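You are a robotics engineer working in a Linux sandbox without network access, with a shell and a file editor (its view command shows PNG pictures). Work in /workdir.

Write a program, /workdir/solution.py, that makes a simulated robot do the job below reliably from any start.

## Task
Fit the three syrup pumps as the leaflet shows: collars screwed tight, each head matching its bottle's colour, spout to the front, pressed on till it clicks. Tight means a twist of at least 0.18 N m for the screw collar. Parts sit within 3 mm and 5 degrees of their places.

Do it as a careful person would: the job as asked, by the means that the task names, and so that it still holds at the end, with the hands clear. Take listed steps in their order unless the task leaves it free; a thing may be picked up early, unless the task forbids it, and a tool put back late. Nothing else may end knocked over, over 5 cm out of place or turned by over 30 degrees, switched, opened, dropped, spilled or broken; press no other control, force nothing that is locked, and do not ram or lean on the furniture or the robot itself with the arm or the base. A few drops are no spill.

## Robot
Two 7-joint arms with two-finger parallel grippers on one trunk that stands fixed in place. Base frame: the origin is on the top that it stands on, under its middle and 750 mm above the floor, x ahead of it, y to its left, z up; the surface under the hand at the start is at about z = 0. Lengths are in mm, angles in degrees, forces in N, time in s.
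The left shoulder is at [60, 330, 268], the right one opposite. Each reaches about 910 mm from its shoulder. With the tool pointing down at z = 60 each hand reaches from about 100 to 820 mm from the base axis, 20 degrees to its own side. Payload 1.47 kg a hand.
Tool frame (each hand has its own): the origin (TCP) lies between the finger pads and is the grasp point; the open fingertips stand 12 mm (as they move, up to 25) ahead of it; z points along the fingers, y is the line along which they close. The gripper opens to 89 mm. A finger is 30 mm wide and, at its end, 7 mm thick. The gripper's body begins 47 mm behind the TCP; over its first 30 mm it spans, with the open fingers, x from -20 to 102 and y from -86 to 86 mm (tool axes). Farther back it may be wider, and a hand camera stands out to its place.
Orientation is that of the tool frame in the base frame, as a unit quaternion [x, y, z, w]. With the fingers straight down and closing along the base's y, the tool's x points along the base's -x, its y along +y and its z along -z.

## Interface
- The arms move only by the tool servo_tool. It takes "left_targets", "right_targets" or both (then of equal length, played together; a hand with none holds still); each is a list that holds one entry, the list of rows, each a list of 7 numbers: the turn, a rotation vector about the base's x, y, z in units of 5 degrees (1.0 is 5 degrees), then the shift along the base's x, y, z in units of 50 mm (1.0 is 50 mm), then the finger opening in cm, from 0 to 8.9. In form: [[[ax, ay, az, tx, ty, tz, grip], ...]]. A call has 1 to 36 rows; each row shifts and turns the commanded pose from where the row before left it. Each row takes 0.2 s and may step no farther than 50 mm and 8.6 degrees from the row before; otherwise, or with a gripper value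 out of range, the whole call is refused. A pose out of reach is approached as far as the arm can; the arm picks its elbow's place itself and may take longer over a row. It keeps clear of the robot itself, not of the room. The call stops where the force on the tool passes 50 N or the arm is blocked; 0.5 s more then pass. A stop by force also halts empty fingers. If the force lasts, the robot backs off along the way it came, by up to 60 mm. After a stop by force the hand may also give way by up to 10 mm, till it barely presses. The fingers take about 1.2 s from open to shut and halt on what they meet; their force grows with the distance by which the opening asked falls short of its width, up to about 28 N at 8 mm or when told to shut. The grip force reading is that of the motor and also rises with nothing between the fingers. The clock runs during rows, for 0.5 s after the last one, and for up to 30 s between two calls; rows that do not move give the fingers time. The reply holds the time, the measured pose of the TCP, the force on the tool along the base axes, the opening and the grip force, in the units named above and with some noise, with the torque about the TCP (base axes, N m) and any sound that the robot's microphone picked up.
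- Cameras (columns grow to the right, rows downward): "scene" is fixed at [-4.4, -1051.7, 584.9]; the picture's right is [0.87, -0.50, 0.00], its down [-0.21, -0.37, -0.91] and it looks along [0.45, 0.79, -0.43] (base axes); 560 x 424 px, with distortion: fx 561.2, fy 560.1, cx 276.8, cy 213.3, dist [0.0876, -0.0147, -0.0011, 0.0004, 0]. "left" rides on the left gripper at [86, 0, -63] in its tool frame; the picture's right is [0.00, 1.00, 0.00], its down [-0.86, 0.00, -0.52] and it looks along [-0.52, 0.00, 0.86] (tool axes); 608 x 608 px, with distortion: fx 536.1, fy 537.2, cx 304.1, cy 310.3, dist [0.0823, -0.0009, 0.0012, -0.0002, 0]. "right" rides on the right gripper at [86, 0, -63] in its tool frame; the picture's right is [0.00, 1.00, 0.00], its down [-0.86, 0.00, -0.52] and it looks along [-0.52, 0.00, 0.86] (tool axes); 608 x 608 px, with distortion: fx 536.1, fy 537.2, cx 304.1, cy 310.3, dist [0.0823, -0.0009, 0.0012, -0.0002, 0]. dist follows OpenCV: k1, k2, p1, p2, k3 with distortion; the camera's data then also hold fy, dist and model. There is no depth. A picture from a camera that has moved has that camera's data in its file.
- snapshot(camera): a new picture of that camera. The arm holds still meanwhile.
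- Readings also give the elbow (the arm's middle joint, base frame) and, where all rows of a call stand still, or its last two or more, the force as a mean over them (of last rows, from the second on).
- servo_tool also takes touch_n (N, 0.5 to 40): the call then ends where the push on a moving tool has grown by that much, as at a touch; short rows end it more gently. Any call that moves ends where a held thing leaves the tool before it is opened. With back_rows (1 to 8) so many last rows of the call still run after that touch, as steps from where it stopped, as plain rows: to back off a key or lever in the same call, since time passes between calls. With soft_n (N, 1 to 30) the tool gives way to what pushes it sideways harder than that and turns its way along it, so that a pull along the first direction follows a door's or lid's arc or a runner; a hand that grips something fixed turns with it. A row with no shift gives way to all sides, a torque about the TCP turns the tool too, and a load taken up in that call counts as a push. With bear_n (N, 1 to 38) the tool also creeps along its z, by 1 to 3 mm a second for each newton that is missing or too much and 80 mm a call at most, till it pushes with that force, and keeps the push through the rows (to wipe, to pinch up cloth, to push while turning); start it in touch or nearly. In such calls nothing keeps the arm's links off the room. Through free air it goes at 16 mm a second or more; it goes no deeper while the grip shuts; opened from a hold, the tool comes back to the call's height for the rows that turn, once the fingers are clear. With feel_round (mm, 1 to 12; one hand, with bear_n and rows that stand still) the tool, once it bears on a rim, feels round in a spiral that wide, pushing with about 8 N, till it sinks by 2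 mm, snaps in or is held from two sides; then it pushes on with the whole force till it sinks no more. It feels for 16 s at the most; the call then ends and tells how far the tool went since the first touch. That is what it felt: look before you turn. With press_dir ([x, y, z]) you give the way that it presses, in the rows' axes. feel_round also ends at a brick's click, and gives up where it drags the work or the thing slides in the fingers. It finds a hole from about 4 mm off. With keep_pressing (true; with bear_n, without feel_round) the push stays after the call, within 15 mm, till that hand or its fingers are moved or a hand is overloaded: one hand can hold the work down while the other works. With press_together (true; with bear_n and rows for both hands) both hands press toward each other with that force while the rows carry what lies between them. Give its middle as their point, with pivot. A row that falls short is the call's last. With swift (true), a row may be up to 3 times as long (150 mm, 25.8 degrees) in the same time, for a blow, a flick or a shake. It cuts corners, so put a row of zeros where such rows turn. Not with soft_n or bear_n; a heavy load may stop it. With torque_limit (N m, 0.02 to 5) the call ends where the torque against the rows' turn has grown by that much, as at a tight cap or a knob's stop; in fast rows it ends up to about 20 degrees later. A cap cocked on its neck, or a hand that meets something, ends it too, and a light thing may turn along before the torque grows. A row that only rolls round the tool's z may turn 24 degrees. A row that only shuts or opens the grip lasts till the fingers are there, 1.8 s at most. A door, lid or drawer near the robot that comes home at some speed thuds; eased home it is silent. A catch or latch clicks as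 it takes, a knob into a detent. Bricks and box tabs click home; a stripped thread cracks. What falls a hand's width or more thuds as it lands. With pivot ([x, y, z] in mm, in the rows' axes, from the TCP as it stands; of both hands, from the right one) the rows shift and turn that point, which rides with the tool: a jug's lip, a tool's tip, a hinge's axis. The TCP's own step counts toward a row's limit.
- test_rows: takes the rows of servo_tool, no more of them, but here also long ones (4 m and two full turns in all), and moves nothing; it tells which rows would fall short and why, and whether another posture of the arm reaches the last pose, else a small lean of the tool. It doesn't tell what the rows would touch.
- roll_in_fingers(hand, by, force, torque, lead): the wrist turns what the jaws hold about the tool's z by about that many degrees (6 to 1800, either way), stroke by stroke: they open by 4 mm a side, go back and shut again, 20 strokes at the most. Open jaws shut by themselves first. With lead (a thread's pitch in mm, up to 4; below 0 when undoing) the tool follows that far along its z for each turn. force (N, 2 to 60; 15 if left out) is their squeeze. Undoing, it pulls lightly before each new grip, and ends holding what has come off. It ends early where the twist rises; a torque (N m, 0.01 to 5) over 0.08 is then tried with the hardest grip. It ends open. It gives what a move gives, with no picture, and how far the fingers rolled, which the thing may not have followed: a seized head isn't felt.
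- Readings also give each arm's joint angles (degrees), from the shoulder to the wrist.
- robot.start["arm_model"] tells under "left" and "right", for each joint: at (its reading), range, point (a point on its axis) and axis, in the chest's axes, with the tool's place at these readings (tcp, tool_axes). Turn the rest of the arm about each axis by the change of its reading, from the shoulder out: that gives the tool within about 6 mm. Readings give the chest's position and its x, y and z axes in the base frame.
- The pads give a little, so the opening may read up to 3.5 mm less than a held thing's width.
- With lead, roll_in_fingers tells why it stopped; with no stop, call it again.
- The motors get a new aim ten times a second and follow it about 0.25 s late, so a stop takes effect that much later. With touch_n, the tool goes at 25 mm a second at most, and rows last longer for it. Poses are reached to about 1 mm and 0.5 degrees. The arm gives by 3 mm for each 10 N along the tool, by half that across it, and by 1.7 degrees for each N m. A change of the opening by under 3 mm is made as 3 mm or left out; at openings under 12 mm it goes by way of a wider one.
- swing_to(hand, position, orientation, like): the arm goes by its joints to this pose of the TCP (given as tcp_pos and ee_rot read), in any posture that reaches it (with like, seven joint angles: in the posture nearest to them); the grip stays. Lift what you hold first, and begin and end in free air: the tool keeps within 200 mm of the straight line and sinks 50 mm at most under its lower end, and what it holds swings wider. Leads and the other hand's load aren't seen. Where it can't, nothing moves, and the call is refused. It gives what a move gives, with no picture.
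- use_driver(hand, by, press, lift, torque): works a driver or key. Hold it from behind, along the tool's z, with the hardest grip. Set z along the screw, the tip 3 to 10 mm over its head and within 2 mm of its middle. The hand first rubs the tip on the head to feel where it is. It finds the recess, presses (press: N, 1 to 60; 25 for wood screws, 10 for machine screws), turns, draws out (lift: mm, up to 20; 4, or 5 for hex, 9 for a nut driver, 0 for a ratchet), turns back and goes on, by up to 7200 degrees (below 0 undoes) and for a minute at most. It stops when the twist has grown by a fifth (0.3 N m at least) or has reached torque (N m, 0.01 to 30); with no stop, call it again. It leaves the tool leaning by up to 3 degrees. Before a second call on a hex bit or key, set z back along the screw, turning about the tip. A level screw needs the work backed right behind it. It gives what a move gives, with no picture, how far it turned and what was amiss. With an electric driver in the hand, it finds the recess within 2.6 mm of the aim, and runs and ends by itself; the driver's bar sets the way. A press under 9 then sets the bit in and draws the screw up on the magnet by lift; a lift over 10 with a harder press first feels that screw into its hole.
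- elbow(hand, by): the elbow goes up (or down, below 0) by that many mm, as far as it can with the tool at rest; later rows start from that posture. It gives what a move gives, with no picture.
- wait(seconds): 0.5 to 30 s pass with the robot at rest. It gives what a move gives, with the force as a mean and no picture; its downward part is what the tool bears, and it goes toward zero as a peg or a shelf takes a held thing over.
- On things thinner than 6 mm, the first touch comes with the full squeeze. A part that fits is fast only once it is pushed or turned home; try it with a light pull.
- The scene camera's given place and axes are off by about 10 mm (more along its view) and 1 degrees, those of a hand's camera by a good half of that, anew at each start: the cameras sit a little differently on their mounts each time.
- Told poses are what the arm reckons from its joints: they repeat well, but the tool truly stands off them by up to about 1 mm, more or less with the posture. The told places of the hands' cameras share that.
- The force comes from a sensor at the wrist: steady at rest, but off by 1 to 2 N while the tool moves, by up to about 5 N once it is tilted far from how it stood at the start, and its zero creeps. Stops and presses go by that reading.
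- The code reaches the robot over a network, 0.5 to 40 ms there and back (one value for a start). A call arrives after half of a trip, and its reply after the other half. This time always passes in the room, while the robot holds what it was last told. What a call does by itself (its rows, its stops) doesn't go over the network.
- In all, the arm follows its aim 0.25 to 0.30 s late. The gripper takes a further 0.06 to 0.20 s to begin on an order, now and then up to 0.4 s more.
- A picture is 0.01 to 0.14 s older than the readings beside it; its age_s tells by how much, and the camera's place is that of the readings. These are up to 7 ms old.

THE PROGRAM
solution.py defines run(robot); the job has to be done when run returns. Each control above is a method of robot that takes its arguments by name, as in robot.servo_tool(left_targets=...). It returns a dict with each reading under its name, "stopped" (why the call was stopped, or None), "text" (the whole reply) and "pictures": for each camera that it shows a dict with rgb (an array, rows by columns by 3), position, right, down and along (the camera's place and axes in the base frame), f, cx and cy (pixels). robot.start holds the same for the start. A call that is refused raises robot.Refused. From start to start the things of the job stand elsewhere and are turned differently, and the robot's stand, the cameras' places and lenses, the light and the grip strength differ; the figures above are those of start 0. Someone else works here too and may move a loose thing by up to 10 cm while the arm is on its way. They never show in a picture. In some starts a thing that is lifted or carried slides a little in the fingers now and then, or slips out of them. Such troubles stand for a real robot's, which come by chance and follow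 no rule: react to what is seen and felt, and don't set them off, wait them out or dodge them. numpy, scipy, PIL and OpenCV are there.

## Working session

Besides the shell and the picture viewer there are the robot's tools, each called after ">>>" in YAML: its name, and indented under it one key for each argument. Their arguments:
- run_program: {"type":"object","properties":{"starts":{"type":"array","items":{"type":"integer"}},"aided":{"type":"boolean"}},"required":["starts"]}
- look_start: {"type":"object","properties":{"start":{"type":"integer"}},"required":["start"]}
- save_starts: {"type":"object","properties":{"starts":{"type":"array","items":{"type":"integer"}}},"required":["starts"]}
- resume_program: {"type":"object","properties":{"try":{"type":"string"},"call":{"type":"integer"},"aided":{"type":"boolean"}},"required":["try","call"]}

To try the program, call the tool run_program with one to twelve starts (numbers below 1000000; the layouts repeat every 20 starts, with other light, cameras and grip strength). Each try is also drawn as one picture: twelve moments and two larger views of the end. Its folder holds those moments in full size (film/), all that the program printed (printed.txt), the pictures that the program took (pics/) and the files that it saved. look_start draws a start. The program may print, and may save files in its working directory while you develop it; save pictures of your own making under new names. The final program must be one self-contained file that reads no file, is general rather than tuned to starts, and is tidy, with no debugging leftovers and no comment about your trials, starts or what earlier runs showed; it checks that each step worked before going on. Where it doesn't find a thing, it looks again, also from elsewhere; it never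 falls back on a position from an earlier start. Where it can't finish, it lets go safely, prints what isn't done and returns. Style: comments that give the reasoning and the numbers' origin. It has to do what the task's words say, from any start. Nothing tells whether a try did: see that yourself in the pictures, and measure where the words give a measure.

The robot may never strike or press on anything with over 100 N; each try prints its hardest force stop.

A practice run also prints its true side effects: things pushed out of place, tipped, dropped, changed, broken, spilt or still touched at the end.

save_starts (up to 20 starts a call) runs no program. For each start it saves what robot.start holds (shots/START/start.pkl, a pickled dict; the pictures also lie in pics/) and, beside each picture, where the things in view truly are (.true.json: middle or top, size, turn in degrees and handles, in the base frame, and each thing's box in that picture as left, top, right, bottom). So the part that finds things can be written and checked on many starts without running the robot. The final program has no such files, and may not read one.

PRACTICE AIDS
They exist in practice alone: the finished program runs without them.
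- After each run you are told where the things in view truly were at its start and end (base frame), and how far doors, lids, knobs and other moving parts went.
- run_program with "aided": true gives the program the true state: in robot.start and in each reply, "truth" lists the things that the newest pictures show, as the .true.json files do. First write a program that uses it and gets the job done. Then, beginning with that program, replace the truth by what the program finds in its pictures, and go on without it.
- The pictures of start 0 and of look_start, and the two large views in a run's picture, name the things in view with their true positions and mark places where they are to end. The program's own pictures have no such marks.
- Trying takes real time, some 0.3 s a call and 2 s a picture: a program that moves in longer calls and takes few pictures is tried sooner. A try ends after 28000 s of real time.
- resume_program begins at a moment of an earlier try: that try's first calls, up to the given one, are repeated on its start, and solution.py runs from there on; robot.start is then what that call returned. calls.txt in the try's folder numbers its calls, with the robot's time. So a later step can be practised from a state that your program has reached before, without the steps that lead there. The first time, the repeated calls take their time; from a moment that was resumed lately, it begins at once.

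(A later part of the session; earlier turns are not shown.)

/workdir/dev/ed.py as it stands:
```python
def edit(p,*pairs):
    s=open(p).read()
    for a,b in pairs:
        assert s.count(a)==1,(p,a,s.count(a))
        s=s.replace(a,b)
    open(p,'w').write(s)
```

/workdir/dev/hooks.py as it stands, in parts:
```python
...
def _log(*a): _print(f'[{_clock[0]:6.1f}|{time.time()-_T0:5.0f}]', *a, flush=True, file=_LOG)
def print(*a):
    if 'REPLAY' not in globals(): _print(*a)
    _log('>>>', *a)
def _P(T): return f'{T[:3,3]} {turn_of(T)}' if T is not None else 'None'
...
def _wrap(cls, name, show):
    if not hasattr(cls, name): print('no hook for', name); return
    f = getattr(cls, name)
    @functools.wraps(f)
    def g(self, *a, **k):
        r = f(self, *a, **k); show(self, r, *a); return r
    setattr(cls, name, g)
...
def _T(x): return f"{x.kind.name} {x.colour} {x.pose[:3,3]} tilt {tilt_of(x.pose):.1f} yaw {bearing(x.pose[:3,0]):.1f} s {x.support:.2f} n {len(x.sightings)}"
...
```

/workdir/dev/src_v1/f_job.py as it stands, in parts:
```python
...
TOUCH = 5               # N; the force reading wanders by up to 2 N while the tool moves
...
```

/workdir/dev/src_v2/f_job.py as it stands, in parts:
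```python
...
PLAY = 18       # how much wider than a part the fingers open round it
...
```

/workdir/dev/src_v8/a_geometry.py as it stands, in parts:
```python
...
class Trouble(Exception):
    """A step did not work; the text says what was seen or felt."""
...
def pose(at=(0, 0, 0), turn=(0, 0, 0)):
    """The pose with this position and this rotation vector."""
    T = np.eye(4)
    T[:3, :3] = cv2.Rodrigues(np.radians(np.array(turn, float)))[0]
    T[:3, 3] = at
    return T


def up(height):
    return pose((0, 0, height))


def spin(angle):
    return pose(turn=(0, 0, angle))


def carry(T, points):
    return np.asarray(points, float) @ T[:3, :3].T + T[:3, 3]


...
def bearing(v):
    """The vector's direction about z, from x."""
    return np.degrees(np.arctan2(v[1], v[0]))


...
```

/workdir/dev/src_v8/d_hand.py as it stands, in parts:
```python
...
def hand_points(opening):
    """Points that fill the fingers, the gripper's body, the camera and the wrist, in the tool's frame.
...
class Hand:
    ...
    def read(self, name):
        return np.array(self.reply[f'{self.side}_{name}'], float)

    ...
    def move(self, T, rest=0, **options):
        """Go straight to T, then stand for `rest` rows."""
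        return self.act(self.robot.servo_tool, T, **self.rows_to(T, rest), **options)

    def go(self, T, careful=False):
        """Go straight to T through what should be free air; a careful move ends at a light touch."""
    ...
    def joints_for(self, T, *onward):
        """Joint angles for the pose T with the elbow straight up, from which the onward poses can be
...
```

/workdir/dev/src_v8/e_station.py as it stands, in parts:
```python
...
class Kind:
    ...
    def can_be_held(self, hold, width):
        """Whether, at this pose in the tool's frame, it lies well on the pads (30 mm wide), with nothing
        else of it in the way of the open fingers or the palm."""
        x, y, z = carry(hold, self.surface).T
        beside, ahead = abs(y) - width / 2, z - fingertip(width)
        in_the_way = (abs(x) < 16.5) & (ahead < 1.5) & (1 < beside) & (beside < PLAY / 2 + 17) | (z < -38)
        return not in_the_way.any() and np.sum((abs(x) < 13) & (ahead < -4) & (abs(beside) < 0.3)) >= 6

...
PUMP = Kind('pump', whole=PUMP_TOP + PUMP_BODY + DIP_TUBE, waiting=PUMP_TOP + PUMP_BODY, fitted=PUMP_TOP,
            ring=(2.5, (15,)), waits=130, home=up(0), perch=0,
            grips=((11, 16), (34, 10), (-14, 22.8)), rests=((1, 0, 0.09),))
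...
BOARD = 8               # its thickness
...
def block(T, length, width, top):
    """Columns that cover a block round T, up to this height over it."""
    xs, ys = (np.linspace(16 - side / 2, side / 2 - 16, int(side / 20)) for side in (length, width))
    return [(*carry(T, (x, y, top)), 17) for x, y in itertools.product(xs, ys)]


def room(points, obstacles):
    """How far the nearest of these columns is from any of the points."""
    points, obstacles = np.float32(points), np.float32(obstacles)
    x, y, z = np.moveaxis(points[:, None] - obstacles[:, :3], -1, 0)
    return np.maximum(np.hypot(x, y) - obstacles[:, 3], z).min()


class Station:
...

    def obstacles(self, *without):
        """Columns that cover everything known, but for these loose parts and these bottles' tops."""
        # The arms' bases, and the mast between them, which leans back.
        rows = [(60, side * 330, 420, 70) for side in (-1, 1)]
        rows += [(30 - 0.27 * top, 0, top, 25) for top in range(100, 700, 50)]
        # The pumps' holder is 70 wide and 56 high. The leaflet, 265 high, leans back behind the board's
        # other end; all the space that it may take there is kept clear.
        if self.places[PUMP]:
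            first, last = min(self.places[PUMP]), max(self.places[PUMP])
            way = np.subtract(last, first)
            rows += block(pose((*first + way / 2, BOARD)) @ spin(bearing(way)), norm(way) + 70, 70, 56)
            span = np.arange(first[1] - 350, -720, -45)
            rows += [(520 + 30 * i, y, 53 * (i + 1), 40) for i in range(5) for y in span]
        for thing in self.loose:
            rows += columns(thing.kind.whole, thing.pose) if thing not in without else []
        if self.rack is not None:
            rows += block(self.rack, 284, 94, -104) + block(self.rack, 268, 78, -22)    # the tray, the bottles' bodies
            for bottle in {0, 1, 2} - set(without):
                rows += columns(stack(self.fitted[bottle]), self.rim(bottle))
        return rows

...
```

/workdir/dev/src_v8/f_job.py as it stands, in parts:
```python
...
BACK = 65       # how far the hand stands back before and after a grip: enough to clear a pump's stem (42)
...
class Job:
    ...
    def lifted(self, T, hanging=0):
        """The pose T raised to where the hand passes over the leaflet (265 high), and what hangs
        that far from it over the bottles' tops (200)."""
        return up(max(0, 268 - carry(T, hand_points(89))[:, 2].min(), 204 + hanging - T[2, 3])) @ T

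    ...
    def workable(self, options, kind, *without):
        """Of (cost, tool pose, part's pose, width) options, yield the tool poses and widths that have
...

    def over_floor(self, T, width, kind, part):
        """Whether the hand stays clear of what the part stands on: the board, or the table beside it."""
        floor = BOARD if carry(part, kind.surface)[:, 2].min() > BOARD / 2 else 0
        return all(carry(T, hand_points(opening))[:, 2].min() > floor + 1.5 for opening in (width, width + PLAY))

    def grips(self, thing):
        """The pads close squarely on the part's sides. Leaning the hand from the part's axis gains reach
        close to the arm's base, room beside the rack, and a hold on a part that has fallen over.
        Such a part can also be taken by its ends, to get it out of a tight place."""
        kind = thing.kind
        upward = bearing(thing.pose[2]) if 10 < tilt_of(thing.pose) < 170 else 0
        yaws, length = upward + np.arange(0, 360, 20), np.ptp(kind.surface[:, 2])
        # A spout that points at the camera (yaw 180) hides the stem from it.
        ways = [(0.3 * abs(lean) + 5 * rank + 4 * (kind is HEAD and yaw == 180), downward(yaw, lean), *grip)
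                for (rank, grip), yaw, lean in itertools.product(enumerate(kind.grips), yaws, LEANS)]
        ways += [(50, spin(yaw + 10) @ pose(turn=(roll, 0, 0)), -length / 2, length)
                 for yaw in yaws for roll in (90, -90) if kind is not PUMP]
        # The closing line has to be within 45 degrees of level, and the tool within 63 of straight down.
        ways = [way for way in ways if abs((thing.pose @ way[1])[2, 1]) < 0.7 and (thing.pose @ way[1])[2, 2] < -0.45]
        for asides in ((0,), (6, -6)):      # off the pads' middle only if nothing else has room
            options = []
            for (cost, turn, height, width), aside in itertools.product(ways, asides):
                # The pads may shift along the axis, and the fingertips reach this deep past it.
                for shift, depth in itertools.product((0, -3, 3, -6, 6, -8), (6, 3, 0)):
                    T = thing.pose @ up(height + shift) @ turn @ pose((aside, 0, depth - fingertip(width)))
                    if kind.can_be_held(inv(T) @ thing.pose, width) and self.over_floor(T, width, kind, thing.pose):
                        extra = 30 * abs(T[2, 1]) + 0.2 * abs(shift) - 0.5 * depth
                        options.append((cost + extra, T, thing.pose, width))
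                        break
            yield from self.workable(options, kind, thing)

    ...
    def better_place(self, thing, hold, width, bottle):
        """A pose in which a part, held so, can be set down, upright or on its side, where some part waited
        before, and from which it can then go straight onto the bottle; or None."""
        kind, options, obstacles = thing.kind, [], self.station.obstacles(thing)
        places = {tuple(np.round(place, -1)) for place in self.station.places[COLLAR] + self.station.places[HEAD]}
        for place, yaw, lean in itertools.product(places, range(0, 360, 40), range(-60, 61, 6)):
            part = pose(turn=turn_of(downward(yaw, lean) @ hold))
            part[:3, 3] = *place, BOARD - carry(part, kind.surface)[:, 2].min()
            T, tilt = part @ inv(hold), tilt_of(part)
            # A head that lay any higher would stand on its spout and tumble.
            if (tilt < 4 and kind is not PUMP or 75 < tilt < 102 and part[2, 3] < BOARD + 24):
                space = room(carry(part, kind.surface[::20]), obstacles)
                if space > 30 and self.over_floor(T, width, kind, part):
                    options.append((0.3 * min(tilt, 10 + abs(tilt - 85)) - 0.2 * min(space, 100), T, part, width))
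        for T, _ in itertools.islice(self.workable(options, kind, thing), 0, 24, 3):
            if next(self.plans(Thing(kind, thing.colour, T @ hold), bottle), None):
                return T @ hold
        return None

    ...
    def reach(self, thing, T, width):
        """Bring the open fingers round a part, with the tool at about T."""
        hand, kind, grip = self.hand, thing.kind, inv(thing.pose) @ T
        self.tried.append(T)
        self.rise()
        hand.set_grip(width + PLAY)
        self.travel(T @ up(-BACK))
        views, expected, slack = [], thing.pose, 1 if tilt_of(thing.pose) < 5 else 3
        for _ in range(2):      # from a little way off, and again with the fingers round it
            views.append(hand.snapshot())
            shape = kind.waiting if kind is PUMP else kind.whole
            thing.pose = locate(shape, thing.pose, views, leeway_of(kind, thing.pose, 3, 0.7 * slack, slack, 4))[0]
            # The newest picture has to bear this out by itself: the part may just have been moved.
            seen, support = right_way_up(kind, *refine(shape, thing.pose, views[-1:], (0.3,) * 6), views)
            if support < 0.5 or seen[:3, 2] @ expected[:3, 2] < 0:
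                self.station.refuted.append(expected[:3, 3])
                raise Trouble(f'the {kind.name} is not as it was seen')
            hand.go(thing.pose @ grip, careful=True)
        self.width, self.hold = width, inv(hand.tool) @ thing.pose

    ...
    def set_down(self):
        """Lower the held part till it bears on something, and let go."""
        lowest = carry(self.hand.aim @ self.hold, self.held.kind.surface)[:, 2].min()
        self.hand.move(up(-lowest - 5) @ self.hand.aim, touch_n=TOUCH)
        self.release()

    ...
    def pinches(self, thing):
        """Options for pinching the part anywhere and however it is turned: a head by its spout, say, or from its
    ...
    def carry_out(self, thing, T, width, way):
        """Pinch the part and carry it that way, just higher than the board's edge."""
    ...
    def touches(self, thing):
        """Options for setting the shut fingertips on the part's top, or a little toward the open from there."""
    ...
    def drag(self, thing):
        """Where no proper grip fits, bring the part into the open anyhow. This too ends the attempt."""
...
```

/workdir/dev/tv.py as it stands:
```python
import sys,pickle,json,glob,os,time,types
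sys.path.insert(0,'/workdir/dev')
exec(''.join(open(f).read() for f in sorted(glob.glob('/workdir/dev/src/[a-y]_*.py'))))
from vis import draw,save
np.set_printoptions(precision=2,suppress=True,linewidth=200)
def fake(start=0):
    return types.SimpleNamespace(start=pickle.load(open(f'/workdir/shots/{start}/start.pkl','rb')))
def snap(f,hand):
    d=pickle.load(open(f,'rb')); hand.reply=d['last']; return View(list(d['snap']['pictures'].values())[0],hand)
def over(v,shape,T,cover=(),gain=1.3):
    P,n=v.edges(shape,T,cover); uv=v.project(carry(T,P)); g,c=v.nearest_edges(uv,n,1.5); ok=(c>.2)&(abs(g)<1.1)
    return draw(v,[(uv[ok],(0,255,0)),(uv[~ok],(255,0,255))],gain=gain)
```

```bash
cd /workdir/dev; sed -n 320,611p src/f_job.py; cat hooks.py
```

```text
        return rim @ seat

    def put_on(self, bottle):
        """Lower the held part onto the bottle till it bears, and let go."""
        hand, kind = self.hand, self.held.kind
        home = self.line_up(bottle)
        axis, zero = home[:3, 2], hand.force

        def height():
            return (inv(home) @ hand.tool @ self.hold)[2, 3]

        hand.heard = ''
        hand.move(pose(-axis * (height() + 2)) @ hand.aim, touch_n=4)
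        # A pump's cone finds its own way. A collar or a head has only 1 mm of play, and catches on the
        # pump's flange or stem 12 to 15 mm over home; it is then tried round about that spot.
        caught, over = 30 if kind is PUMP else 11.2, pose(2.5 * axis) @ hand.aim
        for nudge in [*1.3 * circle(6), *2.6 * circle(9)]:
            if caught < height() < 20:
                hand.move(pose(2.5 * axis) @ hand.aim)
                hand.move(pose(nudge) @ over, rest=1)
                hand.move(pose(-axis * (height() + 2)) @ hand.aim, touch_n=4)
        if height() > caught:
            raise Trouble(f'the {kind.name} met something on its way down')
        if kind is HEAD:        # far enough onto the stem to stay there
            self.press(axis, zero, 15)
        self.relax(zero)
        self.release()

    # ------------------------------------------------------------ the leaflet's steps

    def seat_pump(self, bottle):
        """A pump only has to rest on the neck."""
        self.examine(PUMP, bottle)

    def reach_collar(self, collar, bottle):
        """Bring the open fingers round a collar on its bottle, with the tool on the bottle's axis."""
        hand, (height, self.width) = self.hand, COLLAR.grips[0]
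        height += COLLAR.home[2, 3] + self.station.offset(collar, bottle)[2, 3] - 6 + fingertip(self.width)
        hand.set_grip(self.width + PLAY)
        self.travel(self.upright(bottle, height))
        hand.settle(self.upright(bottle, height))

    def twist_tight(self):
        """Turn the collar on in small steps till the wrist reads a twist of TIGHT, which takes some 12 degrees.
        Pressing down by 5 mm meanwhile, with about 10 N, keeps the rack from turning along."""
        hand, twist = self.hand, 0
        hand.move(hand.aim, rest=3)
        zero, unloaded = hand.force, hand.read('moment')
        hand.set_grip(0)
        hand.move(hand.aim @ up(5))
        for _ in range(25):
            if twist > TIGHT or hand.move(hand.aim @ spin(1.5), rest=3):
                break
            twist = (unloaded - hand.read('moment')) @ hand.tool[:3, 2]
        hand.move(hand.aim @ up(-5), rest=1)
        return twist > TIGHT

    def tighten_collar(self, bottle):
        """Screw the collar down. One that is tight while it still stands high is cross-threaded."""
        self.reach_collar(self.examine(COLLAR, bottle), bottle)
        try:        # the thread has three turns, and up to one more passes before it catches
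            tight = any(self.hand.roll(720) for _ in range(3)) and self.twist_tight()
        finally:
            self.release()
        collar = self.examine(COLLAR, bottle)
        if tight and self.station.offset(collar, bottle)[2, 3] > 2.5:
            self.reach_collar(collar, bottle)
            self.hand.roll(-1260)
            self.release()
            raise Trouble('the collar jammed before it was down')
        if not tight:
            raise Trouble('the collar did not come tight')

    def turn_head(self, head, angle):
        """Turn a head on its stem."""
        hand = self.hand
        turns = [head.pose @ spin(share * angle) @ inv(head.pose) for share in (0, 0.5, 1)]
        for T, width in self.grips(head):
            if hand.joints_for(self.lifted(T), *(turn @ T for turn in turns)) is not None:
                zero = self.take(head, T, width)
                try:
                    self.relax(zero)
                    hand.go(head.pose @ spin(angle) @ inv(head.pose) @ hand.aim)
                    self.relax(zero)
                finally:
                    self.release()
                return
        raise Trouble('the head cannot be gripped to turn it')

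    def click_head(self, head, bottle):
        """The pads slip at 29 N and a head may need up to 45, so the shut fingertips press on its top."""
        hand, axis = self.hand, self.station.rim(bottle)[:3, 2]
        hand.set_grip(0)
        over = self.upright(bottle, HEAD.home[2, 3] + self.station.offset(head, bottle)[2, 3] + fingertip(0) + 5)
        self.travel(over)
        zero, hand.heard = hand.force, ''
        hand.move(over @ up(10), touch_n=3)
        self.press(axis, zero, 48)
        hand.move(over, rest=1)
        self.rise()
        hand.set_grip(60)

    def fasten_head(self, bottle):
        """Turn and press the head till it is seen home: well within the 3 mm and 5 degrees allowed."""
        pressed = 'snap' in self.hand.heard
        for _ in range(7):
            head = self.examine(HEAD, bottle)
            off = self.station.offset(head, bottle)
            if abs(bearing(off[:3, 0])) > 2.5:
                self.turn_head(head, np.clip(-bearing(off[:3, 0]), -70, 70))
            elif off[2, 3] > 2 or not pressed:
                self.click_head(head, bottle)
                pressed = True
            else:
                return
        raise Trouble('the head does not go home')

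    # ------------------------------------------------------------ parts that can't be taken as they lie

    def shift(self, thing, bottle):
        """Move a part that is upside down or hemmed in, so that no grip takes it to its bottle. Having
        moved it, this ends the attempt like any trouble, so that the next begins by looking."""
        for T, width in itertools.islice(self.grips(thing), 40):
            part = self.better_place(thing, inv(T) @ thing.pose, width, bottle)
            if part is not None:
                tool = part @ inv(thing.pose) @ T
                self.pick(thing, T, width)
                self.travel(self.aloft(tool))
                self.set_down()
                raise Trouble(f'the {thing.kind.name} had to be laid down elsewhere first')

    def ways_out(self, thing):
        """The four best level shifts of 60 mm for bringing a part into the open."""
        obstacles, points = self.station.obstacles(thing), carry(thing.pose, thing.kind.surface[::10])
        centre = np.mean([place for places in self.station.places.values() for place in places], axis=0)

        def merit(way):
            # The hand can't point straight down within 250 mm of its shoulder.
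            at = (thing.middle + way)[:2]
            gaps = [min(room(points + share * way, obstacles), 50) for share in (0.2, 0.5, 1)]
            return sum(gaps) + min(norm(at - self.hand.shoulder[:2]), 270) - 0.1 * norm(at - centre)

        return sorted(60 * circle(12), key=merit, reverse=True)[:4]

    def pinches(self, thing):
        """Options for pinching the part anywhere and however it is turned: a head by its spout, say, or from its
        back to the spout's tip. Such a hold is too loose for fitting, but it leaves the hand free to avoid a wall."""
        points = carry(thing.pose, thing.kind.surface)
        spots = [thing.middle] + [(*column[:2], 0) for column in columns(thing.kind.whole, thing.pose)[1::3]]
        slants = [(lean, 0) for lean in range(-45, 46, 15)] + list(itertools.product((-20, 0, 20), (-35, -18, 18, 35)))
        for spot, yaw, (lean, roll), aside in itertools.product(spots, range(0, 360, 15), slants, (0, 7, -7)):
            T = pose((*spot[:2], thing.middle[2])) @ downward(yaw, lean) @ pose((aside, 0, 0), (roll, 0, 0))
            inside = carry(inv(T), points)
            x, y, z = inside[abs(inside[:, 0]) < 15].T      # what the pads sweep over as they close
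            if not len(y) or (width := round(np.ptp(y))) + PLAY >= 89:
                continue
            # As deep as the board allows, from open to shut; the tips stand farthest ahead at 18 mm.
            T = T @ pose((0, y.min() + width / 2, 0))
            depth = (BOARD + 2 - min(carry(T, hand_points(w))[:, 2].min() for w in (18, width + PLAY))) / T[2, 2]
            first, second = (np.c_[x, z][(abs(y - end) < 1) & (z < depth + fingertip(width) - 3)]
                             for end in (y.min(), y.max()))
            if len(first) and len(second):
                # The part stays as it is if the two contacts face each other, near its middle and the pads'.
                first, second = first.mean(0), second.mean(0)
                cost = 60 * norm(first - second) / (width + 1) + abs(first[0] + second[0]) / 2
                cost += 0.3 * norm((spot - thing.middle)[:2]) + 0.3 * abs(lean) + 0.6 * abs(roll)
                yield cost, T @ up(depth), thing.pose, width

    def carry_out(self, thing, T, width, way):
        """Pinch the part and carry it that way, just higher than the board's edge."""
        hand = self.hand
        self.reach(thing, T, width)
        hand.set_grip(0)
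        self.held = thing
        try:
            hand.go(up(BOARD + 2) @ hand.aim, careful=True)
            hand.go(pose(way) @ hand.aim, careful=True)
        finally:
            self.set_down()

    def touches(self, thing):
        """Options for setting the shut fingertips on the part's top, or a little toward the open from there."""
        points, middle, way = carry(thing.pose, thing.kind.surface), thing.middle, unit(self.ways_out(thing)[0])
        top = np.r_[middle[:2], points[norm((points - middle)[:, :2], axis=1) < 20, 2].max()]
        leans = [downward(0)] + [downward(side, lean) for side in range(0, 360, 45) for lean in (15, 30, 45)]
        for lean, yaw, ahead in itertools.product(leans, range(0, 360, 30), (0, 12)):
            turn = lean @ spin(yaw)
            lowest = (*np.clip(-100 * turn[2, :2], (-15, -7), (15, 7)), fingertip(0))
            T = pose(top + ahead * way - carry(turn, lowest)) @ turn
            yield 0.3 * (180 - tilt_of(T)) + 2 * ahead, T, thing.pose, -PLAY

    def roll_out(self, thing, T, width, way):
        """Press lightly on the part and stroke it that way, so that it rolls, slides or at least turns."""
        hand = self.hand
        self.tried.append(T)
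        self.rise()
        hand.set_grip(width + PLAY)
        self.travel(up(12) @ T)
        zero, hand.heard = hand.force, ''
        hand.move(up(-8) @ T, touch_n=3)
        self.press(np.array([0, 0, 1]), zero, 4)
        hand.move(pose(way) @ hand.aim, touch_n=12)
        hand.go(up(20) @ hand.tool)

    def drag(self, thing):
        """Where no proper grip fits, bring the part into the open anyhow. This too ends the attempt."""
        if thing.middle[2] > 45:        # it is in the holder or on a bottle
            return
        obstacles, ways = self.station.obstacles(thing), self.ways_out(thing)
        for options, move in ((self.pinches, self.carry_out), (self.touches, self.roll_out)):
            for T, width in self.workable(options(thing), thing.kind, thing):
                for way in ways:
                    end = pose(way) @ T
                    if (room(carry(end, hand_points(width + PLAY)), obstacles) > 3
                            and self.hand.joints_for(self.lifted(T), T, end, end @ up(-BACK)) is not None):
                        move(thing, T, width, way)
                        raise Trouble(f'the {thing.kind.name} had to be drawn into the open first')

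    # ------------------------------------------------------------ the whole

    def deliver(self, kind, bottle):
        """Bring a part of this kind onto the bottle, unless one sits there already."""
        station = self.station
        things = [t for t in station.loose if t.kind is kind and t.colour in (None, bottle)]
        if any(station.sits_on(thing, bottle) for thing in things):
            return
        # One that is caught on this bottle has to come off before any other can go on.
        things = ([thing for thing in things if station.bottle_under(thing) == bottle]
                  or [thing for thing in things if not any(station.sits_on(thing, other) for other in range(3))])
        # Where three grips have failed, something unknown is in the way, such as the board's edge.
        for thing in things:
            if sum(norm(T[:3, 3] - thing.middle) < 45 for T in self.tried) >= 3:
                self.drag(thing)
        plan = next(((thing, *grip) for thing in things for grip in self.plans(thing, bottle)), None)
        if not plan:
            for thing in things:
                self.shift(thing, bottle)
                self.drag(thing)
            raise Trouble(f'no {kind.name} is seen where the hand can take it')
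        self.pick(*plan)
        self.put_on(bottle)

    def fit(self, kind, bottle):
        """Deliver and fasten one part, starting over from a fresh look after any trouble."""
        station, self.tried, self.hand.heard = self.station, [], ''
        fasten = {PUMP: self.seat_pump, COLLAR: self.tighten_collar, HEAD: self.fasten_head}[kind]
        for attempt in range(ATTEMPTS):
            try:
                if attempt or station.rack is None:
                    self.survey()
                self.deliver(kind, bottle)
                fasten(bottle)
                station.loose = [thing for thing in station.loose if not station.sits_on(thing, bottle)]
                station.fitted[bottle] += 1
                return
            except Trouble as trouble:
                print(f'{COLOURS[bottle].capitalize()} bottle: {trouble}.')
                self.let_go()
        station.rack = None     # so the next step begins by looking

    def let_go(self):
        """Put back whatever is still held, or else put it down right here, and lift the hand clear."""
        for attempt in range(3):
            if self.hand.opening < self.width - 4:
                self.held = None
            with contextlib.suppress(Trouble):
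                if self.held:
                    if not attempt:
                        self.travel(self.aloft(self.held.pose @ inv(self.hold)))
                    self.set_down()
                return self.rise()
        raise Trouble('the hand cannot get clear')

    def work(self):
        if not self.idle.swing(pose((250, 545, 400)) @ downward(180)):
            raise Trouble('the left arm cannot get out of the way')
        # The second round is for what had to be left in the first; there is more room by then.
        for _, (number, kind), bottle in itertools.product(range(2), enumerate(KINDS), range(3)):
            if self.station.fitted[bottle] == number:
                self.fit(kind, bottle)
        self.let_go()


def run(robot):
    job = Job(robot)
    try:
        job.work()
    except (Trouble, robot.Refused) as trouble:
        print(f'Stopped: {trouble}.')
    for colour, count in zip(COLOURS, job.station.fitted):
        if count < 3:
            print(f'Not done on the {colour} bottle: {", ".join(kind.name for kind in KINDS[count:])}.')


# ================= practice-only hooks (not in the final program) =================
import pickle, time, traceback, functools, sys
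np.set_printoptions(precision=2, suppress=True, linewidth=200)
_run = run
_T0 = time.time()
_clock = [0]
_truth = [None]
_print = print
_LOG = sys.stdout if 'REPLAY' in globals() else open('log.txt', 'w')
def _log(*a): _print(f'[{_clock[0]:6.1f}|{time.time()-_T0:5.0f}]', *a, flush=True, file=_LOG)
def print(*a):
    if 'REPLAY' not in globals(): _print(*a)
    _log('>>>', *a)
def _P(T): return f'{T[:3,3]} {turn_of(T)}' if T is not None else 'None'
class _Rec:
    def __init__(s, r):
        s.r = r; s.start = r.start; s.Refused = r.Refused; s.log = [('start', {}, s.strip(r.start))]; s.pic = 0; s.n = 0
    def strip(s, rep):
        rep = dict(rep)
        if rep.get('pictures'):
            rep['pictures'] = {k: {**v, 'rgb': cv2.imencode('.png', v['rgb'])[1]} for k, v in rep['pictures'].items()}
        return rep
    def __getattr__(s, name):
        def call(**kw):
            try: rep = getattr(s.r, name)(**kw)
            except s.Refused as e:
                s.log.append((name, kw, str(e))); _log('REFUSED', name, e); raise
            s.n += 1
            s.log.append((name, kw, s.strip(rep))); _clock[0] = rep.get('clock', _clock[0])
            if name == 'snapshot':
                s.pic += 1; _log(f'    pic {s.pic} (call {s.n})')
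                if 'truth' in rep: _truth[0] = rep['truth']
            if name == 'test_rows' and 'short' in rep['text']: _log('  test_rows', rep['text'])
            if rep.get('heard') or rep.get('stopped') or name == 'roll_in_fingers':
                _log(f'  call {s.n}', name, 'heard', rep.get('heard'), 'stopped', str(rep.get('stopped'))[:60], rep.get('right_tcp_pos'), rep.get('right_contact_force'), 'w', rep.get('right_gripper_width'), rep.get('fingers rolled', ''), rep.get('strokes', ''))
            return rep
        return call
def _wrap(cls, name, show):
    if not hasattr(cls, name): print('no hook for', name); return
    f = getattr(cls, name)
    @functools.wraps(f)
    def g(self, *a, **k):
        r = f(self, *a, **k); show(self, r, *a); return r
    setattr(cls, name, g)
def _near(at, word):
    ts = [t for t in (_truth[0] or []) if word(t['name'])]
    if not ts: return ''
    t = min(ts, key=lambda t: norm(np.subtract(t['centre'], at)))
    return f"| true {t['centre']} yaw {t['yaw']} tilt {t['tilt']}"
_WORD = {'pump': lambda n: 'pump' in n and 'head' not in n and 'holder' not in n, 'collar': lambda n: 'collar' in n, 'head': lambda n: 'head' in n}
def _T(x): return f"{x.kind.name} {x.colour} {x.pose[:3,3]} tilt {tilt_of(x.pose):.1f} yaw {bearing(x.pose[:3,0]):.1f} s {x.support:.2f} n {len(x.sightings)}"
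def _show_station(S):
    _log('SURVEY rack', _P(S.rack), 'fitted', S.fitted)
    for x in S.loose: _log('    ', _T(x))
_wrap(Job, 'survey', lambda j, r, *a: _show_station(j.station))
_wrap(Station, 'calibrate', lambda s, r, h, v: _log('calibrate', round(r, 2), _P(inv(h.told_mount) @ h.mount)))
_wrap(Job, 'examine', lambda j, r, kind, b: _log('EXAMINE', kind.name, b, 'off', _P(j.station.offset(r, b)), round(r.support, 2), 'rack yaw %.1f' % bearing(j.station.rack[:3, 0]), _near(r.pose[:3, 3], _WORD[kind.name])))
_wrap(Job, 'press', lambda j, r, axis, zero, f: _log('press:', f, j.hand.tool[:3, 3], 'F', j.hand.force - zero, j.hand.heard))
_wrap(Job, 'pick', lambda j, r, thing, T, w: _log('PICKED', _T(thing), 'w', j.hand.opening, 'tool z', j.hand.tool[:3, 2], j.hand.read('joint angles')))
_wrap(Job, 'line_up', lambda j, r, b: _log('lined up', b, 'off', _P(inv(r) @ j.hand.tool @ j.hold), 'tool z', j.hand.tool[:3, 2]))
_wrap(Job, 'turn_head', lambda j, r, h, a: _log('TURNED', h.colour, round(a, 1)))
_wrap(Job, 'carry_out', lambda j, r, thing, T, w, way: _log('CARRIED OUT', _T(thing), 'w', w, 'tool', _P(T), 'way', way))
_wrap(Job, 'roll_out', lambda j, r, thing, T, w, way: _log('ROLLED OUT', _T(thing), 'tool', _P(T), 'way', way))
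_wrap(Hand, 'set_grip', lambda h, r, o: _log('      grip', o, '->', h.opening) if o == 0 else None)
_wrap(Job, 'set_down', lambda j, r: _log('SET DOWN'))
_locate = locate
def locate(shape, T, views, leeway, cover=()):
    r = _locate(shape, T, views, leeway, cover)
    _log(f'    locate[{sys._getframe(1).f_code.co_name}]', 'moved', _P(inv(T) @ r[0]), 'support', round(r[1], 2))
    if 'SHOW' in globals(): SHOW(sys._getframe(1).f_code.co_name, shape, r[0], views, cover)
    return r
_move = Hand.move
def _m(self, T, rest=0, **o):
    r = _move(self, T, rest, **o)
    if rest == 3: _log('      step', self.tool[:3, 3], 'F', self.force, 'M', self.read('moment'), self.reply.get('heard') or '')
    return r
Hand.move = _m
def run(robot):
    rec = _Rec(robot)
    try: _run(rec)
    except Exception: print(traceback.format_exc())
    _log('END')
    if 'REPLAY' not in globals():
        b = pickle.dumps(rec.log)
        for i in range(0, len(b), 30000000): open(f'replay.{i // 30000000:02d}', 'wb').write(b[i:i + 30000000])
```

```bash
cd /workdir; ls runs | tail -20; cat runs/*/printed.txt | sed 's/^[A-Za-z]* bottle: //' | grep -v '^\[' | sort | uniq -c | sort -rn | head -30; cat dev/t32.py; cat dev/t11.py; cat dev/x_slip.py
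```

```text
029_start202
029_start204
029_start205
029_start207
029_start209
029_start210
030_start210
031_start210
032_start211
032_start212
032_start213
032_start214
032_start216
032_start219
032_start220
032_start223
033_start13
034_start213
035_start13
036_start213
     95 TEST the part slipped out of the fingers.
     29 no collar is seen where the hand can take it.
     25 the head had to be drawn into the open first.
     25 the collar met something on its way down.
     17 the head had to be laid down elsewhere first.
     10 the head is not where it was.
      9 the rack is not where it was.
      8 the part slipped out of the fingers.
      8 the head is not as it was seen.
      8   rows every row is in reach
      7 the pump had to be drawn into the open first.
      7 chest axes: [[1.0, 0.0, 0.0], [0.0, 1.0, 0.0], [0.0, 0.0, 1.0]]
      7 Not done on the yellow bottle: head.
      7 4
      6 no pump is seen where the hand can take it.
      6 Not done on the green bottle: collar, head.
      5 the collar is not where it was.
      5 the collar is not as it was seen.
      5 no swing (300, -275)
      5 no swing (175, 50)
      5 left_gripper_width: 88.8
      4 the collar had to be laid down elsewhere first.
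      4 the collar had to be drawn into the open first.
      4 the arm found no way to [122.  17. 287.].
      4 right_grip_force: 0.0
      4 chest position: [0.1, -0.0, 268.0]
      4 chest position: [0.0, 0.0, 267.9]
      4 Not done on the yellow bottle: collar, head.
      4 Not done on the green bottle: head.
      3 the collar does not sit on its bottle.
# Monte Carlo: upright and lying parts close to the tray, the holder or each other
exec(open('/workdir/dev/t11.py').read().split("if __name__")[0])
import collections
seed=int(sys.argv[1]); N=int(sys.argv[2]); mode=sys.argv[3]; only=eval(sys.argv[4]) if len(sys.argv)>4 else None
class Stop(Exception): pass
def case(i):
    rng=np.random.default_rng([seed,i]); s=int(rng.integers(20)); job=setup(s); S=job.station
    n=int(rng.integers(0 if mode=='lie' else 1,3)); kind=KINDS[n]; b=int(rng.integers(3)); S.fitted=[n+1 if i<b else n for i in range(3)]
    mine=[t for t in S.loose if t.kind is kind]; th=mine[b]
    S.loose=[t for t in S.loose if KINDS.index(t.kind)>n]+(mine[b+1:] if kind is HEAD else [])
    home=th.pose.copy(); obs=S.obstacles()
    for k in range(3000):
        a=rng.uniform(0,2*np.pi)
        if mode=='lie':
            r=rng.uniform(40,160); c=S.rim(b)[:2,3] if rng.random()<.6 else home[:2,3]
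            th.pose=pose((c[0]+r*np.cos(a),c[1]+r*np.sin(a),BOARD))@spin(rng.uniform(0,360))@kind.resting(kind.rests[rng.integers(len(kind.rests))])
        else:
            r=rng.uniform(30,100); th.pose=pose((r*np.cos(a),r*np.sin(a),0))@home@spin(rng.uniform(-60,60))
        P=carry(th.pose,kind.surface[::5]); gap=room(P,obs)
        if 1<gap<30 and (abs(carry(inv(job.board),th.middle)[:2])<(285,135)).all(): break
    else: return None
    S.loose.append(th); return s,job,th,b,gap
tally=collections.Counter()
for i in only or range(N):
    c=case(i)
    if not c: continue
    s,job,th,b,gap=c; S=job.station; kind=th.kind
    t0=time.time(); plan=next(job.plans(th,b),None); head=f'{i} lay {s:2} {kind.name:6} b{b} {th.middle[:2].round()} tilt {tilt_of(th.pose):.0f} yaw {bearing(th.pose[:3,0]):.0f} gap {gap:.0f} base {norm(th.middle[:2]-(60,-330)):.0f}:'
    if plan: tally[kind.name,'direct']+=1; continue
    def stop(name):
        def f(thing,T,w,way=None): raise Stop(name,T,w,way)
        return f
    job.pick,job.carry_out,job.roll_out=map(stop,('shift','pinch','roll'))
    try: job.shift(th,b); job.drag(th)
    except Stop as e:
        name,T,w,way=e.args; tally[kind.name,name]+=1
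        print(head,name,'w',w,'lean %.0f'%(180-tilt_of(T)),'way',way if way is None else way[:2].round(),f'{time.time()-t0:.0f}s',flush=True)
    else: tally[kind.name,'STUCK']+=1; print(head,'STUCK',f'{time.time()-t0:.0f}s',flush=True)
print(sorted(tally.items()))
exec(open('/workdir/dev/tv.py').read())
import lay
def setup(s):
    job=Job(fake(s)); S=job.station; heads=0
    for t in lay.things(s):
        c=np.array(t['centre'],float)
        if t['name']=='syrup rack': S.rack=pose((c[0],c[1],143),(0,0,t['yaw']))
        if t['name']=='syrup pump': S.loose.append(Thing(PUMP,None,pose((c[0],c[1],130)))); S.places[PUMP].append(tuple(c[:2]))
        if t['name']=='screw collar': S.loose.append(Thing(COLLAR,None,pose((c[0],c[1],28))))
        if t['name']=='pump head':
            T=pose((c[0],c[1],34),(0,0,t['yaw']-90))@pose((-0,0,0)); S.loose.append(Thing(HEAD,heads,T)); heads+=1
    if len(S.places[PUMP])<3:
        h=[t for t in lay.things(s) if t['name']=='pump holder'][0]; a=np.radians(h['yaw']+90); c=np.array(h['centre'][:2])+70*np.array([np.cos(a),np.sin(a)])
        S.loose.insert(0,Thing(PUMP,None,pose((*c,130)))); S.places[PUMP].append(tuple(c))
    for t in S.loose:
        if t.kind is not PUMP: S.places[t.kind].append(tuple(t.pose[:2,3]))
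    job.board=[pose((*t['centre'][:2],0),(0,0,t['yaw'])) for t in lay.things(s) if 'board' in t['name']][0]
    return job
if __name__=='__main__':
  for s in map(int,sys.argv[1:]):
    job=setup(s); S=job.station; print('start',s,len(S.loose),S.rack[:3,3],bearing(S.rack[:3,0]))
    for kind in KINDS:
        for b in range(3):
            t0=time.time(); job.tried=[]
            things=[t for t in S.loose if t.kind is kind and t.colour in (None,b)]
            plan=next(((thing,*g) for thing in things for g in job.plans(thing,b)),None)
            if not plan: print('  ',kind.name,b,'NO PLAN',[t.pose[:3,3] for t in things]); S.fitted[b]+=1; continue
            th,T,w=plan; P,_=next(job.placings(kind,inv(T)@th.pose,w,b))
            S.loose.remove(th); 
            off=inv(S.rim(b)@kind.home)@P@inv(T)@th.pose
            S.fitted[b]+=1
            print(f'   {kind.name:6} {b} at {th.pose[:3,3]} lean {180-tilt_of(T):.0f} cam {bearing(T[:3,0]):.0f} w {w} tcp z {T[2,3]:.1f} -> cam {bearing(P[:3,0]):.0f} yawoff {bearing(off[:3,0]):.0f}  {time.time()-t0:.1f}s',
              [job.hand.joints_for(job.aloft(job.upright(b,140,sd))) is not None for sd in (-120,0,120)], job.hand.joints_for(job.lifted(job.upright(b,20)),job.upright(b,20)) is not None)

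# ---- practice: let parts go at random points of their way
_RNG = [None]; _JOB = [None]; _BUDGET = [np.inf]; _DROPS = {}
P_DROP = {'pump': 0.35, 'collar': 0.5, 'head': 0.6}
_init = Job.__init__
def _i(self, robot):
    _init(self, robot); _JOB[0] = self
    _RNG[0] = np.random.default_rng(int(robot.start['pictures']['right']['f'] * 10 + robot.start['pictures']['left']['cx'] * 1000))
Job.__init__ = _i
_pick = Job.pick
def _p(self, thing, T, w):
    _BUDGET[0] = np.inf
    _pick(self, thing, T, w)
    key = (thing.kind.name, sum(self.station.fitted))
    if key not in _DROPS:
        _DROPS[key] = 1
        if _RNG[0].random() < P_DROP[thing.kind.name]: _BUDGET[0] = _RNG[0].uniform(0, 600)
Job.pick = _p
def _slip(self, T):
    job = _JOB[0]
    if not job.held or self is not job.hand: return
    d = norm(T[:3, 3] - self.aim[:3, 3])
    if d < 15: return
    if _BUDGET[0] > d: _BUDGET[0] -= d; return
    u = _BUDGET[0] / d; _BUDGET[0] = np.inf
    way = unit(T[:3, 3] - self.aim[:3, 3])
    _m(self, pose(way * u * d) @ self.aim)
    _log('DROP', job.held.kind.name, self.tool[:3, 3])
    self.grip = job.width + 6
    try: _m(self, pose(way * min(40, (1 - u) * d)) @ self.aim, rest=6)
    except Trouble: pass
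    _m(self, up(10) @ self.aim); self.grip = 0; _m(self, self.aim)
    raise Trouble('TEST the part slipped out of the fingers')
def _m2(self, T, rest=0, **o):
    _slip(self, T); return _m(self, T, rest, **o)
Hand.move = _m2
_swing = Hand.swing
def _s(self, T):
    _slip(self, T); return _swing(self, T)
Hand.swing = _s
_snap = Hand.snapshot; _SEEN = {}
def _sn(self):
    v = _snap(self)
    for t in _truth[0] or []:
        if ('pump' in t['name'] and 'holder' not in t['name'] or 'collar' in t['name']): _SEEN[(t['name'], tuple(np.round(np.array(t['centre']) / 8)))] = t
    return v
Hand.snapshot = _sn
_survey = Job.survey
def _sv(self):
    _SEEN.clear(); _survey(self)
    for t in _SEEN.values():
        if abs(t['tilt']) > 8 or t['centre'][2] < 16: _log('   TRUE', t['name'], t['centre'], t['yaw'], t['tilt'])
Job.survey = _sv
```

```bash
cd /workdir; ls shots | head -40; python3 - <<'E'
import json,glob
import numpy as np
f=sorted(glob.glob('shots/0/pics/*.true.json'))
for x in f[:3]:
    d=json.load(open(x))
    ts=d if isinstance(d,list) else d.get('things',d)
    print(x)
    for t in ts: print('  ',{k:t[k] for k in t if k!='box'})
E
```

```text
0
1
10
11
12
13
14
15
16
17
18
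19
2
3
4
5
6
7
8
9
shots/0/pics/000_left.true.json
   {'name': 'syrup rack', 'centre': [373.0, -121.0, 76.0], 'size': [284.0, 94.0, 135.0], 'yaw': -100.0, 'tilt': 0, 'foot_top_z': [8.0, 143.0]}
   {'name': 'syrup pump', 'centre': [271.0, 80.0, 92.0], 'size': [30.0, 30.0, 160.0], 'yaw': -90.0, 'tilt': 0, 'foot_top_z': [12.0, 172.0]}
   {'name': 'syrup pump', 'centre': [341.0, 80.0, 92.0], 'size': [30.0, 30.0, 160.0], 'yaw': -90.0, 'tilt': 0, 'foot_top_z': [12.0, 172.0]}
   {'name': 'syrup pump', 'centre': [411.0, 81.0, 92.0], 'size': [30.0, 30.0, 160.0], 'yaw': -90.0, 'tilt': 0, 'foot_top_z': [12.0, 172.0]}
   {'name': 'screw collar', 'centre': [246.0, -70.0, 18.0], 'size': [39.0, 39.0, 20.0], 'yaw': -90.0, 'tilt': 0, 'foot_top_z': [8.0, 28.0]}
   {'name': 'pump head', 'centre': [333.0, -392.0, 21.0], 'size': [28.0, 66.0, 26.0], 'yaw': -50.0, 'tilt': 0, 'foot_top_z': [8.0, 34.0]}
   {'name': 'screw collar', 'centre': [247.0, -150.0, 18.0], 'size': [39.0, 39.0, 20.0], 'yaw': -90.0, 'tilt': 0, 'foot_top_z': [8.0, 28.0]}
   {'name': 'pump head', 'centre': [233.0, -364.0, 21.0], 'size': [28.0, 66.0, 26.0], 'yaw': -125.0, 'tilt': 0, 'foot_top_z': [8.0, 34.0]}
   {'name': 'screw collar', 'centre': [261.0, -277.0, 18.0], 'size': [39.0, 39.0, 20.0], 'yaw': 38.0, 'tilt': 0, 'foot_top_z': [8.0, 28.0]}
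   {'name': 'pump head', 'centre': [423.0, -390.0, 21.0], 'size': [28.0, 66.0, 26.0], 'yaw': -30.0, 'tilt': 0, 'foot_top_z': [8.0, 34.0]}
   {'name': 'pump holder', 'centre': [341.0, 81.0, 36.0], 'size': [70.0, 210.0, 56.0], 'yaw': -90.0, 'tilt': 0, 'foot_top_z': [8.0, 64.0]}
   {'name': 'leaflet', 'centre': [585.0, -470.0, 133.0], 'size': [420.0, 193.0, 265.0], 'yaw': -90.0, 'tilt': 0, 'foot_top_z': [0.0, 265.0]}
   {'name': 'short blue board', 'centre': [322.0, -150.0, 4.0], 'size': [600.0, 300.0, 8.0], 'yaw': -90.0, 'tilt': 0, 'foot_top_z': [0.0, 8.0]}
shots/0/pics/000_right.true.json
   {'name': 'syrup rack', 'centre': [373.0, -121.0, 76.0], 'size': [284.0, 94.0, 135.0], 'yaw': -100.0, 'tilt': 0, 'foot_top_z': [8.0, 143.0]}
   {'name': 'syrup pump', 'centre': [271.0, 80.0, 92.0], 'size': [30.0, 30.0, 160.0], 'yaw': -90.0, 'tilt': 0, 'foot_top_z': [12.0, 172.0]}
   {'name': 'syrup pump', 'centre': [341.0, 80.0, 92.0], 'size': [30.0, 30.0, 160.0], 'yaw': -90.0, 'tilt': 0, 'foot_top_z': [12.0, 172.0]}
   {'name': 'syrup pump', 'centre': [411.0, 81.0, 92.0], 'size': [30.0, 30.0, 160.0], 'yaw': -90.0, 'tilt': 0, 'foot_top_z': [12.0, 172.0]}
   {'name': 'screw collar', 'centre': [246.0, -70.0, 18.0], 'size': [39.0, 39.0, 20.0], 'yaw': -90.0, 'tilt': 0, 'foot_top_z': [8.0, 28.0]}
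   {'name': 'pump head', 'centre': [333.0, -392.0, 21.0], 'size': [28.0, 66.0, 26.0], 'yaw': -50.0, 'tilt': 0, 'foot_top_z': [8.0, 34.0]}
   {'name': 'screw collar', 'centre': [247.0, -150.0, 18.0], 'size': [39.0, 39.0, 20.0], 'yaw': -90.0, 'tilt': 0, 'foot_top_z': [8.0, 28.0]}
   {'name': 'pump head', 'centre': [233.0, -364.0, 21.0], 'size': [28.0, 66.0, 26.0], 'yaw': -125.0, 'tilt': 0, 'foot_top_z': [8.0, 34.0]}
   {'name': 'screw collar', 'centre': [261.0, -277.0, 18.0], 'size': [39.0, 39.0, 20.0], 'yaw': 38.0, 'tilt': 0, 'foot_top_z': [8.0, 28.0]}
   {'name': 'pump head', 'centre': [423.0, -390.0, 21.0], 'size': [28.0, 66.0, 26.0], 'yaw': -30.0, 'tilt': 0, 'foot_top_z': [8.0, 34.0]}
   {'name': 'pump holder', 'centre': [341.0, 81.0, 36.0], 'size': [70.0, 210.0, 56.0], 'yaw': -90.0, 'tilt': 0, 'foot_top_z': [8.0, 64.0]}
   {'name': 'leaflet', 'centre': [585.0, -470.0, 133.0], 'size': [420.0, 193.0, 265.0], 'yaw': -90.0, 'tilt': 0, 'foot_top_z': [0.0, 265.0]}
   {'name': 'short blue board', 'centre': [322.0, -150.0, 4.0], 'size': [600.0, 300.0, 8.0], 'yaw': -90.0, 'tilt': 0, 'foot_top_z': [0.0, 8.0]}
shots/0/pics/000_scene.true.json
   {'name': 'syrup rack', 'centre': [373.0, -121.0, 76.0], 'size': [284.0, 94.0, 135.0], 'yaw': -100.0, 'tilt': 0, 'foot_top_z': [8.0, 143.0]}
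   {'name': 'syrup pump', 'centre': [271.0, 80.0, 92.0], 'size': [30.0, 30.0, 160.0], 'yaw': -90.0, 'tilt': 0, 'foot_top_z': [12.0, 172.0]}
   {'name': 'syrup pump', 'centre': [341.0, 80.0, 92.0], 'size': [30.0, 30.0, 160.0], 'yaw': -90.0, 'tilt': 0, 'foot_top_z': [12.0, 172.0]}
   {'name': 'syrup pump', 'centre': [411.0, 81.0, 92.0], 'size': [30.0, 30.0, 160.0], 'yaw': -90.0, 'tilt': 0, 'foot_top_z': [12.0, 172.0]}
   {'name': 'screw collar', 'centre': [246.0, -70.0, 18.0], 'size': [39.0, 39.0, 20.0], 'yaw': -90.0, 'tilt': 0, 'foot_top_z': [8.0, 28.0]}
   {'name': 'pump head', 'centre': [333.0, -392.0, 21.0], 'size': [28.0, 66.0, 26.0], 'yaw': -50.0, 'tilt': 0, 'foot_top_z': [8.0, 34.0]}
   {'name': 'screw collar', 'centre': [247.0, -150.0, 18.0], 'size': [39.0, 39.0, 20.0], 'yaw': -90.0, 'tilt': 0, 'foot_top_z': [8.0, 28.0]}
   {'name': 'pump head', 'centre': [233.0, -364.0, 21.0], 'size': [28.0, 66.0, 26.0], 'yaw': -125.0, 'tilt': 0, 'foot_top_z': [8.0, 34.0]}
   {'name': 'screw collar', 'centre': [261.0, -277.0, 18.0], 'size': [39.0, 39.0, 20.0], 'yaw': 38.0, 'tilt': 0, 'foot_top_z': [8.0, 28.0]}
   {'name': 'pump head', 'centre': [423.0, -390.0, 21.0], 'size': [28.0, 66.0, 26.0], 'yaw': -30.0, 'tilt': 0, 'foot_top_z': [8.0, 34.0]}
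   {'name': 'pump holder', 'centre': [341.0, 81.0, 36.0], 'size': [70.0, 210.0, 56.0], 'yaw': -90.0, 'tilt': 0, 'foot_top_z': [8.0, 64.0]}
   {'name': 'leaflet', 'centre': [585.0, -470.0, 133.0], 'size': [420.0, 193.0, 265.0], 'yaw': -90.0, 'tilt': 0, 'foot_top_z': [0.0, 265.0]}
   {'name': 'short blue board', 'centre': [322.0, -150.0, 4.0], 'size': [600.0, 300.0, 8.0], 'yaw': -90.0, 'tilt': 0, 'foot_top_z': [0.0, 8.0]}
```

```bash
cd /workdir/dev && cat ed.py && python3 - <<'E'
from ed import edit
edit('src/e_station.py',
('''    def obstacles(self, *without):
''','''    def holder(self):
        """The pose of the pumps' holder, with x along its row of pumps, and the length of that row."""
        first, last = min(self.places[PUMP]), max(self.places[PUMP])
        way = np.subtract(last, first)
        return pose((*first + way / 2, BOARD)) @ spin(bearing(way)), norm(way)

    def headroom(self, T, width):
        """How far the hand may sink from T and still open and shut round this width. A fingertip that meets
        the board jolts hard however slowly it comes, so it keeps 2 mm off: the error of the arm's pose."""
        points = carry(T, np.vstack([hand_points(opening) for opening in (18, width, width + PLAY)]))
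        # The holder tells where the board is, if both ends of its row (140 long) were seen: the board, 300 by
        # 600, has its middle at (-20, -230) from there. Only 15 mm beside that does the bare table count.
        if self.places[PUMP] and self.holder()[1] > 130:
            beside = abs(carry(inv(self.holder()[0]), points)[:, :2] - (-20, -230)) > (165, 315)
            points[:, 2] += BOARD * beside.any(axis=1)
        return points[:, 2].min() - BOARD - 2

    def obstacles(self, *without):
'''),
('''            first, last = min(self.places[PUMP]), max(self.places[PUMP])
            way = np.subtract(last, first)
            rows += block(pose((*first + way / 2, BOARD)) @ spin(bearing(way)), norm(way) + 70, 70, 56)
            span = np.arange(first[1] - 350, -720, -45)
''','''            holder, length = self.holder()
            rows += block(holder, length + 70, 70, 56)
            span = np.arange(holder[1, 3] - 350, -720, -45)
'''))
src=open('src/f_job.py').read()
a=src.index('    def touches(self, thing):'); b=src.index('    def drag(self, thing):')
src=src[:a]+src[b:]
a=src.index('    def over_floor('); b=src.index('    def grips(self, thing):')
src=src[:a]+src[b:]
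open('src/f_job.py','w').write(src)
edit('src/f_job.py',
('''if kind.can_be_held(inv(T) @ thing.pose, width) and self.over_floor(T, width, kind, thing.pose):''',
 '''if kind.can_be_held(inv(T) @ thing.pose, width) and self.station.headroom(T, width) > 0:'''),
('''if space > 30 and self.over_floor(T, width, kind, part):''','''if space > 30 and self.station.headroom(T, width) > 0:'''),
('''            hand.go(thing.pose @ grip, careful=True)
''','''            T = thing.pose @ grip
            hand.go(up(max(0, -self.station.headroom(T, width))) @ T, careful=True)
'''),
('''        """Lower the held part till it bears on something, and let go."""
        lowest = carry(self.hand.aim @ self.hold, self.held.kind.surface)[:, 2].min()
        self.hand.move(up(-lowest - 5) @ self.hand.aim, touch_n=TOUCH)
''','''        """Lower the held part till it bears on something, or the fingers all but do, and let go."""
        self.hand.move(up(-self.station.headroom(self.hand.aim, self.width)) @ self.hand.aim, touch_n=TOUCH)
'''),
('''            # As deep as the board allows, from open to shut; the tips stand farthest ahead at 18 mm.
            T = T @ pose((0, y.min() + width / 2, 0))
            depth = (BOARD + 2 - min(carry(T, hand_points(w))[:, 2].min() for w in (18, width + PLAY))) / T[2, 2]
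''','''            T = T @ pose((0, y.min() + width / 2, 0))
            depth = self.station.headroom(T, width) / -T[2, 2]      # as deep as may be
'''),
('''        for options, move in ((self.pinches, self.carry_out), (self.touches, self.roll_out)):
            for T, width in self.workable(options(thing), thing.kind, thing):
                for way in ways:
                    end = pose(way) @ T
                    if (room(carry(end, hand_points(width + PLAY)), obstacles) > 3
                            and self.hand.joints_for(self.lifted(T), T, end, end @ up(-BACK)) is not None):
                        move(thing, T, width, way)
                        raise Trouble(f'the {thing.kind.name} had to be drawn into the open first')
''','''        for T, width in self.workable(self.pinches(thing), thing.kind, thing):
            for way in ways:
                end = pose(way) @ T
                if (room(carry(end, hand_points(width + PLAY)), obstacles) > 3
                        and self.hand.joints_for(self.lifted(T), T, end, end @ up(-BACK)) is not None):
                    self.carry_out(thing, T, width, way)
                    raise Trouble(f'the {thing.kind.name} had to be brought into the open first')
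'''),
('''        # Where three grips have failed, something unknown is in the way, such as the board's edge.
''','''        # Where three grips have failed, something unseen is in the way.
'''))
edit('hooks.py',('''_wrap(Job, 'roll_out', lambda j, r, thing, T, w, way: _log('ROLLED OUT', _T(thing), 'tool', _P(T), 'way', way))
''',''))
edit('t32.py',('''job.pick,job.carry_out,job.roll_out=map(stop,('shift','pinch','roll'))''','''job.pick,job.carry_out=map(stop,('shift','pinch'))'''))
E
grep -n "roll_out" t33.py x_*.py; cat tv.py | head -30; ./make.sh
```

```text
def edit(p,*pairs):
    s=open(p).read()
    for a,b in pairs:
        assert s.count(a)==1,(p,a,s.count(a))
        s=s.replace(a,b)
    open(p,'w').write(s)
t33.py:10:    job.pick,job.carry_out,job.roll_out=map(stop,('shift','pinch','roll')); t0=time.time()
import sys,pickle,json,glob,os,time,types
sys.path.insert(0,'/workdir/dev')
exec(''.join(open(f).read() for f in sorted(glob.glob('/workdir/dev/src/[a-y]_*.py'))))
from vis import draw,save
np.set_printoptions(precision=2,suppress=True,linewidth=200)
def fake(start=0):
    return types.SimpleNamespace(start=pickle.load(open(f'/workdir/shots/{start}/start.pkl','rb')))
def snap(f,hand):
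    d=pickle.load(open(f,'rb')); hand.reply=d['last']; return View(list(d['snap']['pictures'].values())[0],hand)
def over(v,shape,T,cover=(),gain=1.3):
    P,n=v.edges(shape,T,cover); uv=v.project(carry(T,P)); g,c=v.nearest_edges(uv,n,1.5); ok=(c>.2)&(abs(g)<1.1)
    return draw(v,[(uv[ok],(0,255,0)),(uv[~ok],(255,0,255))],gain=gain)
1627 ../solution.py
```

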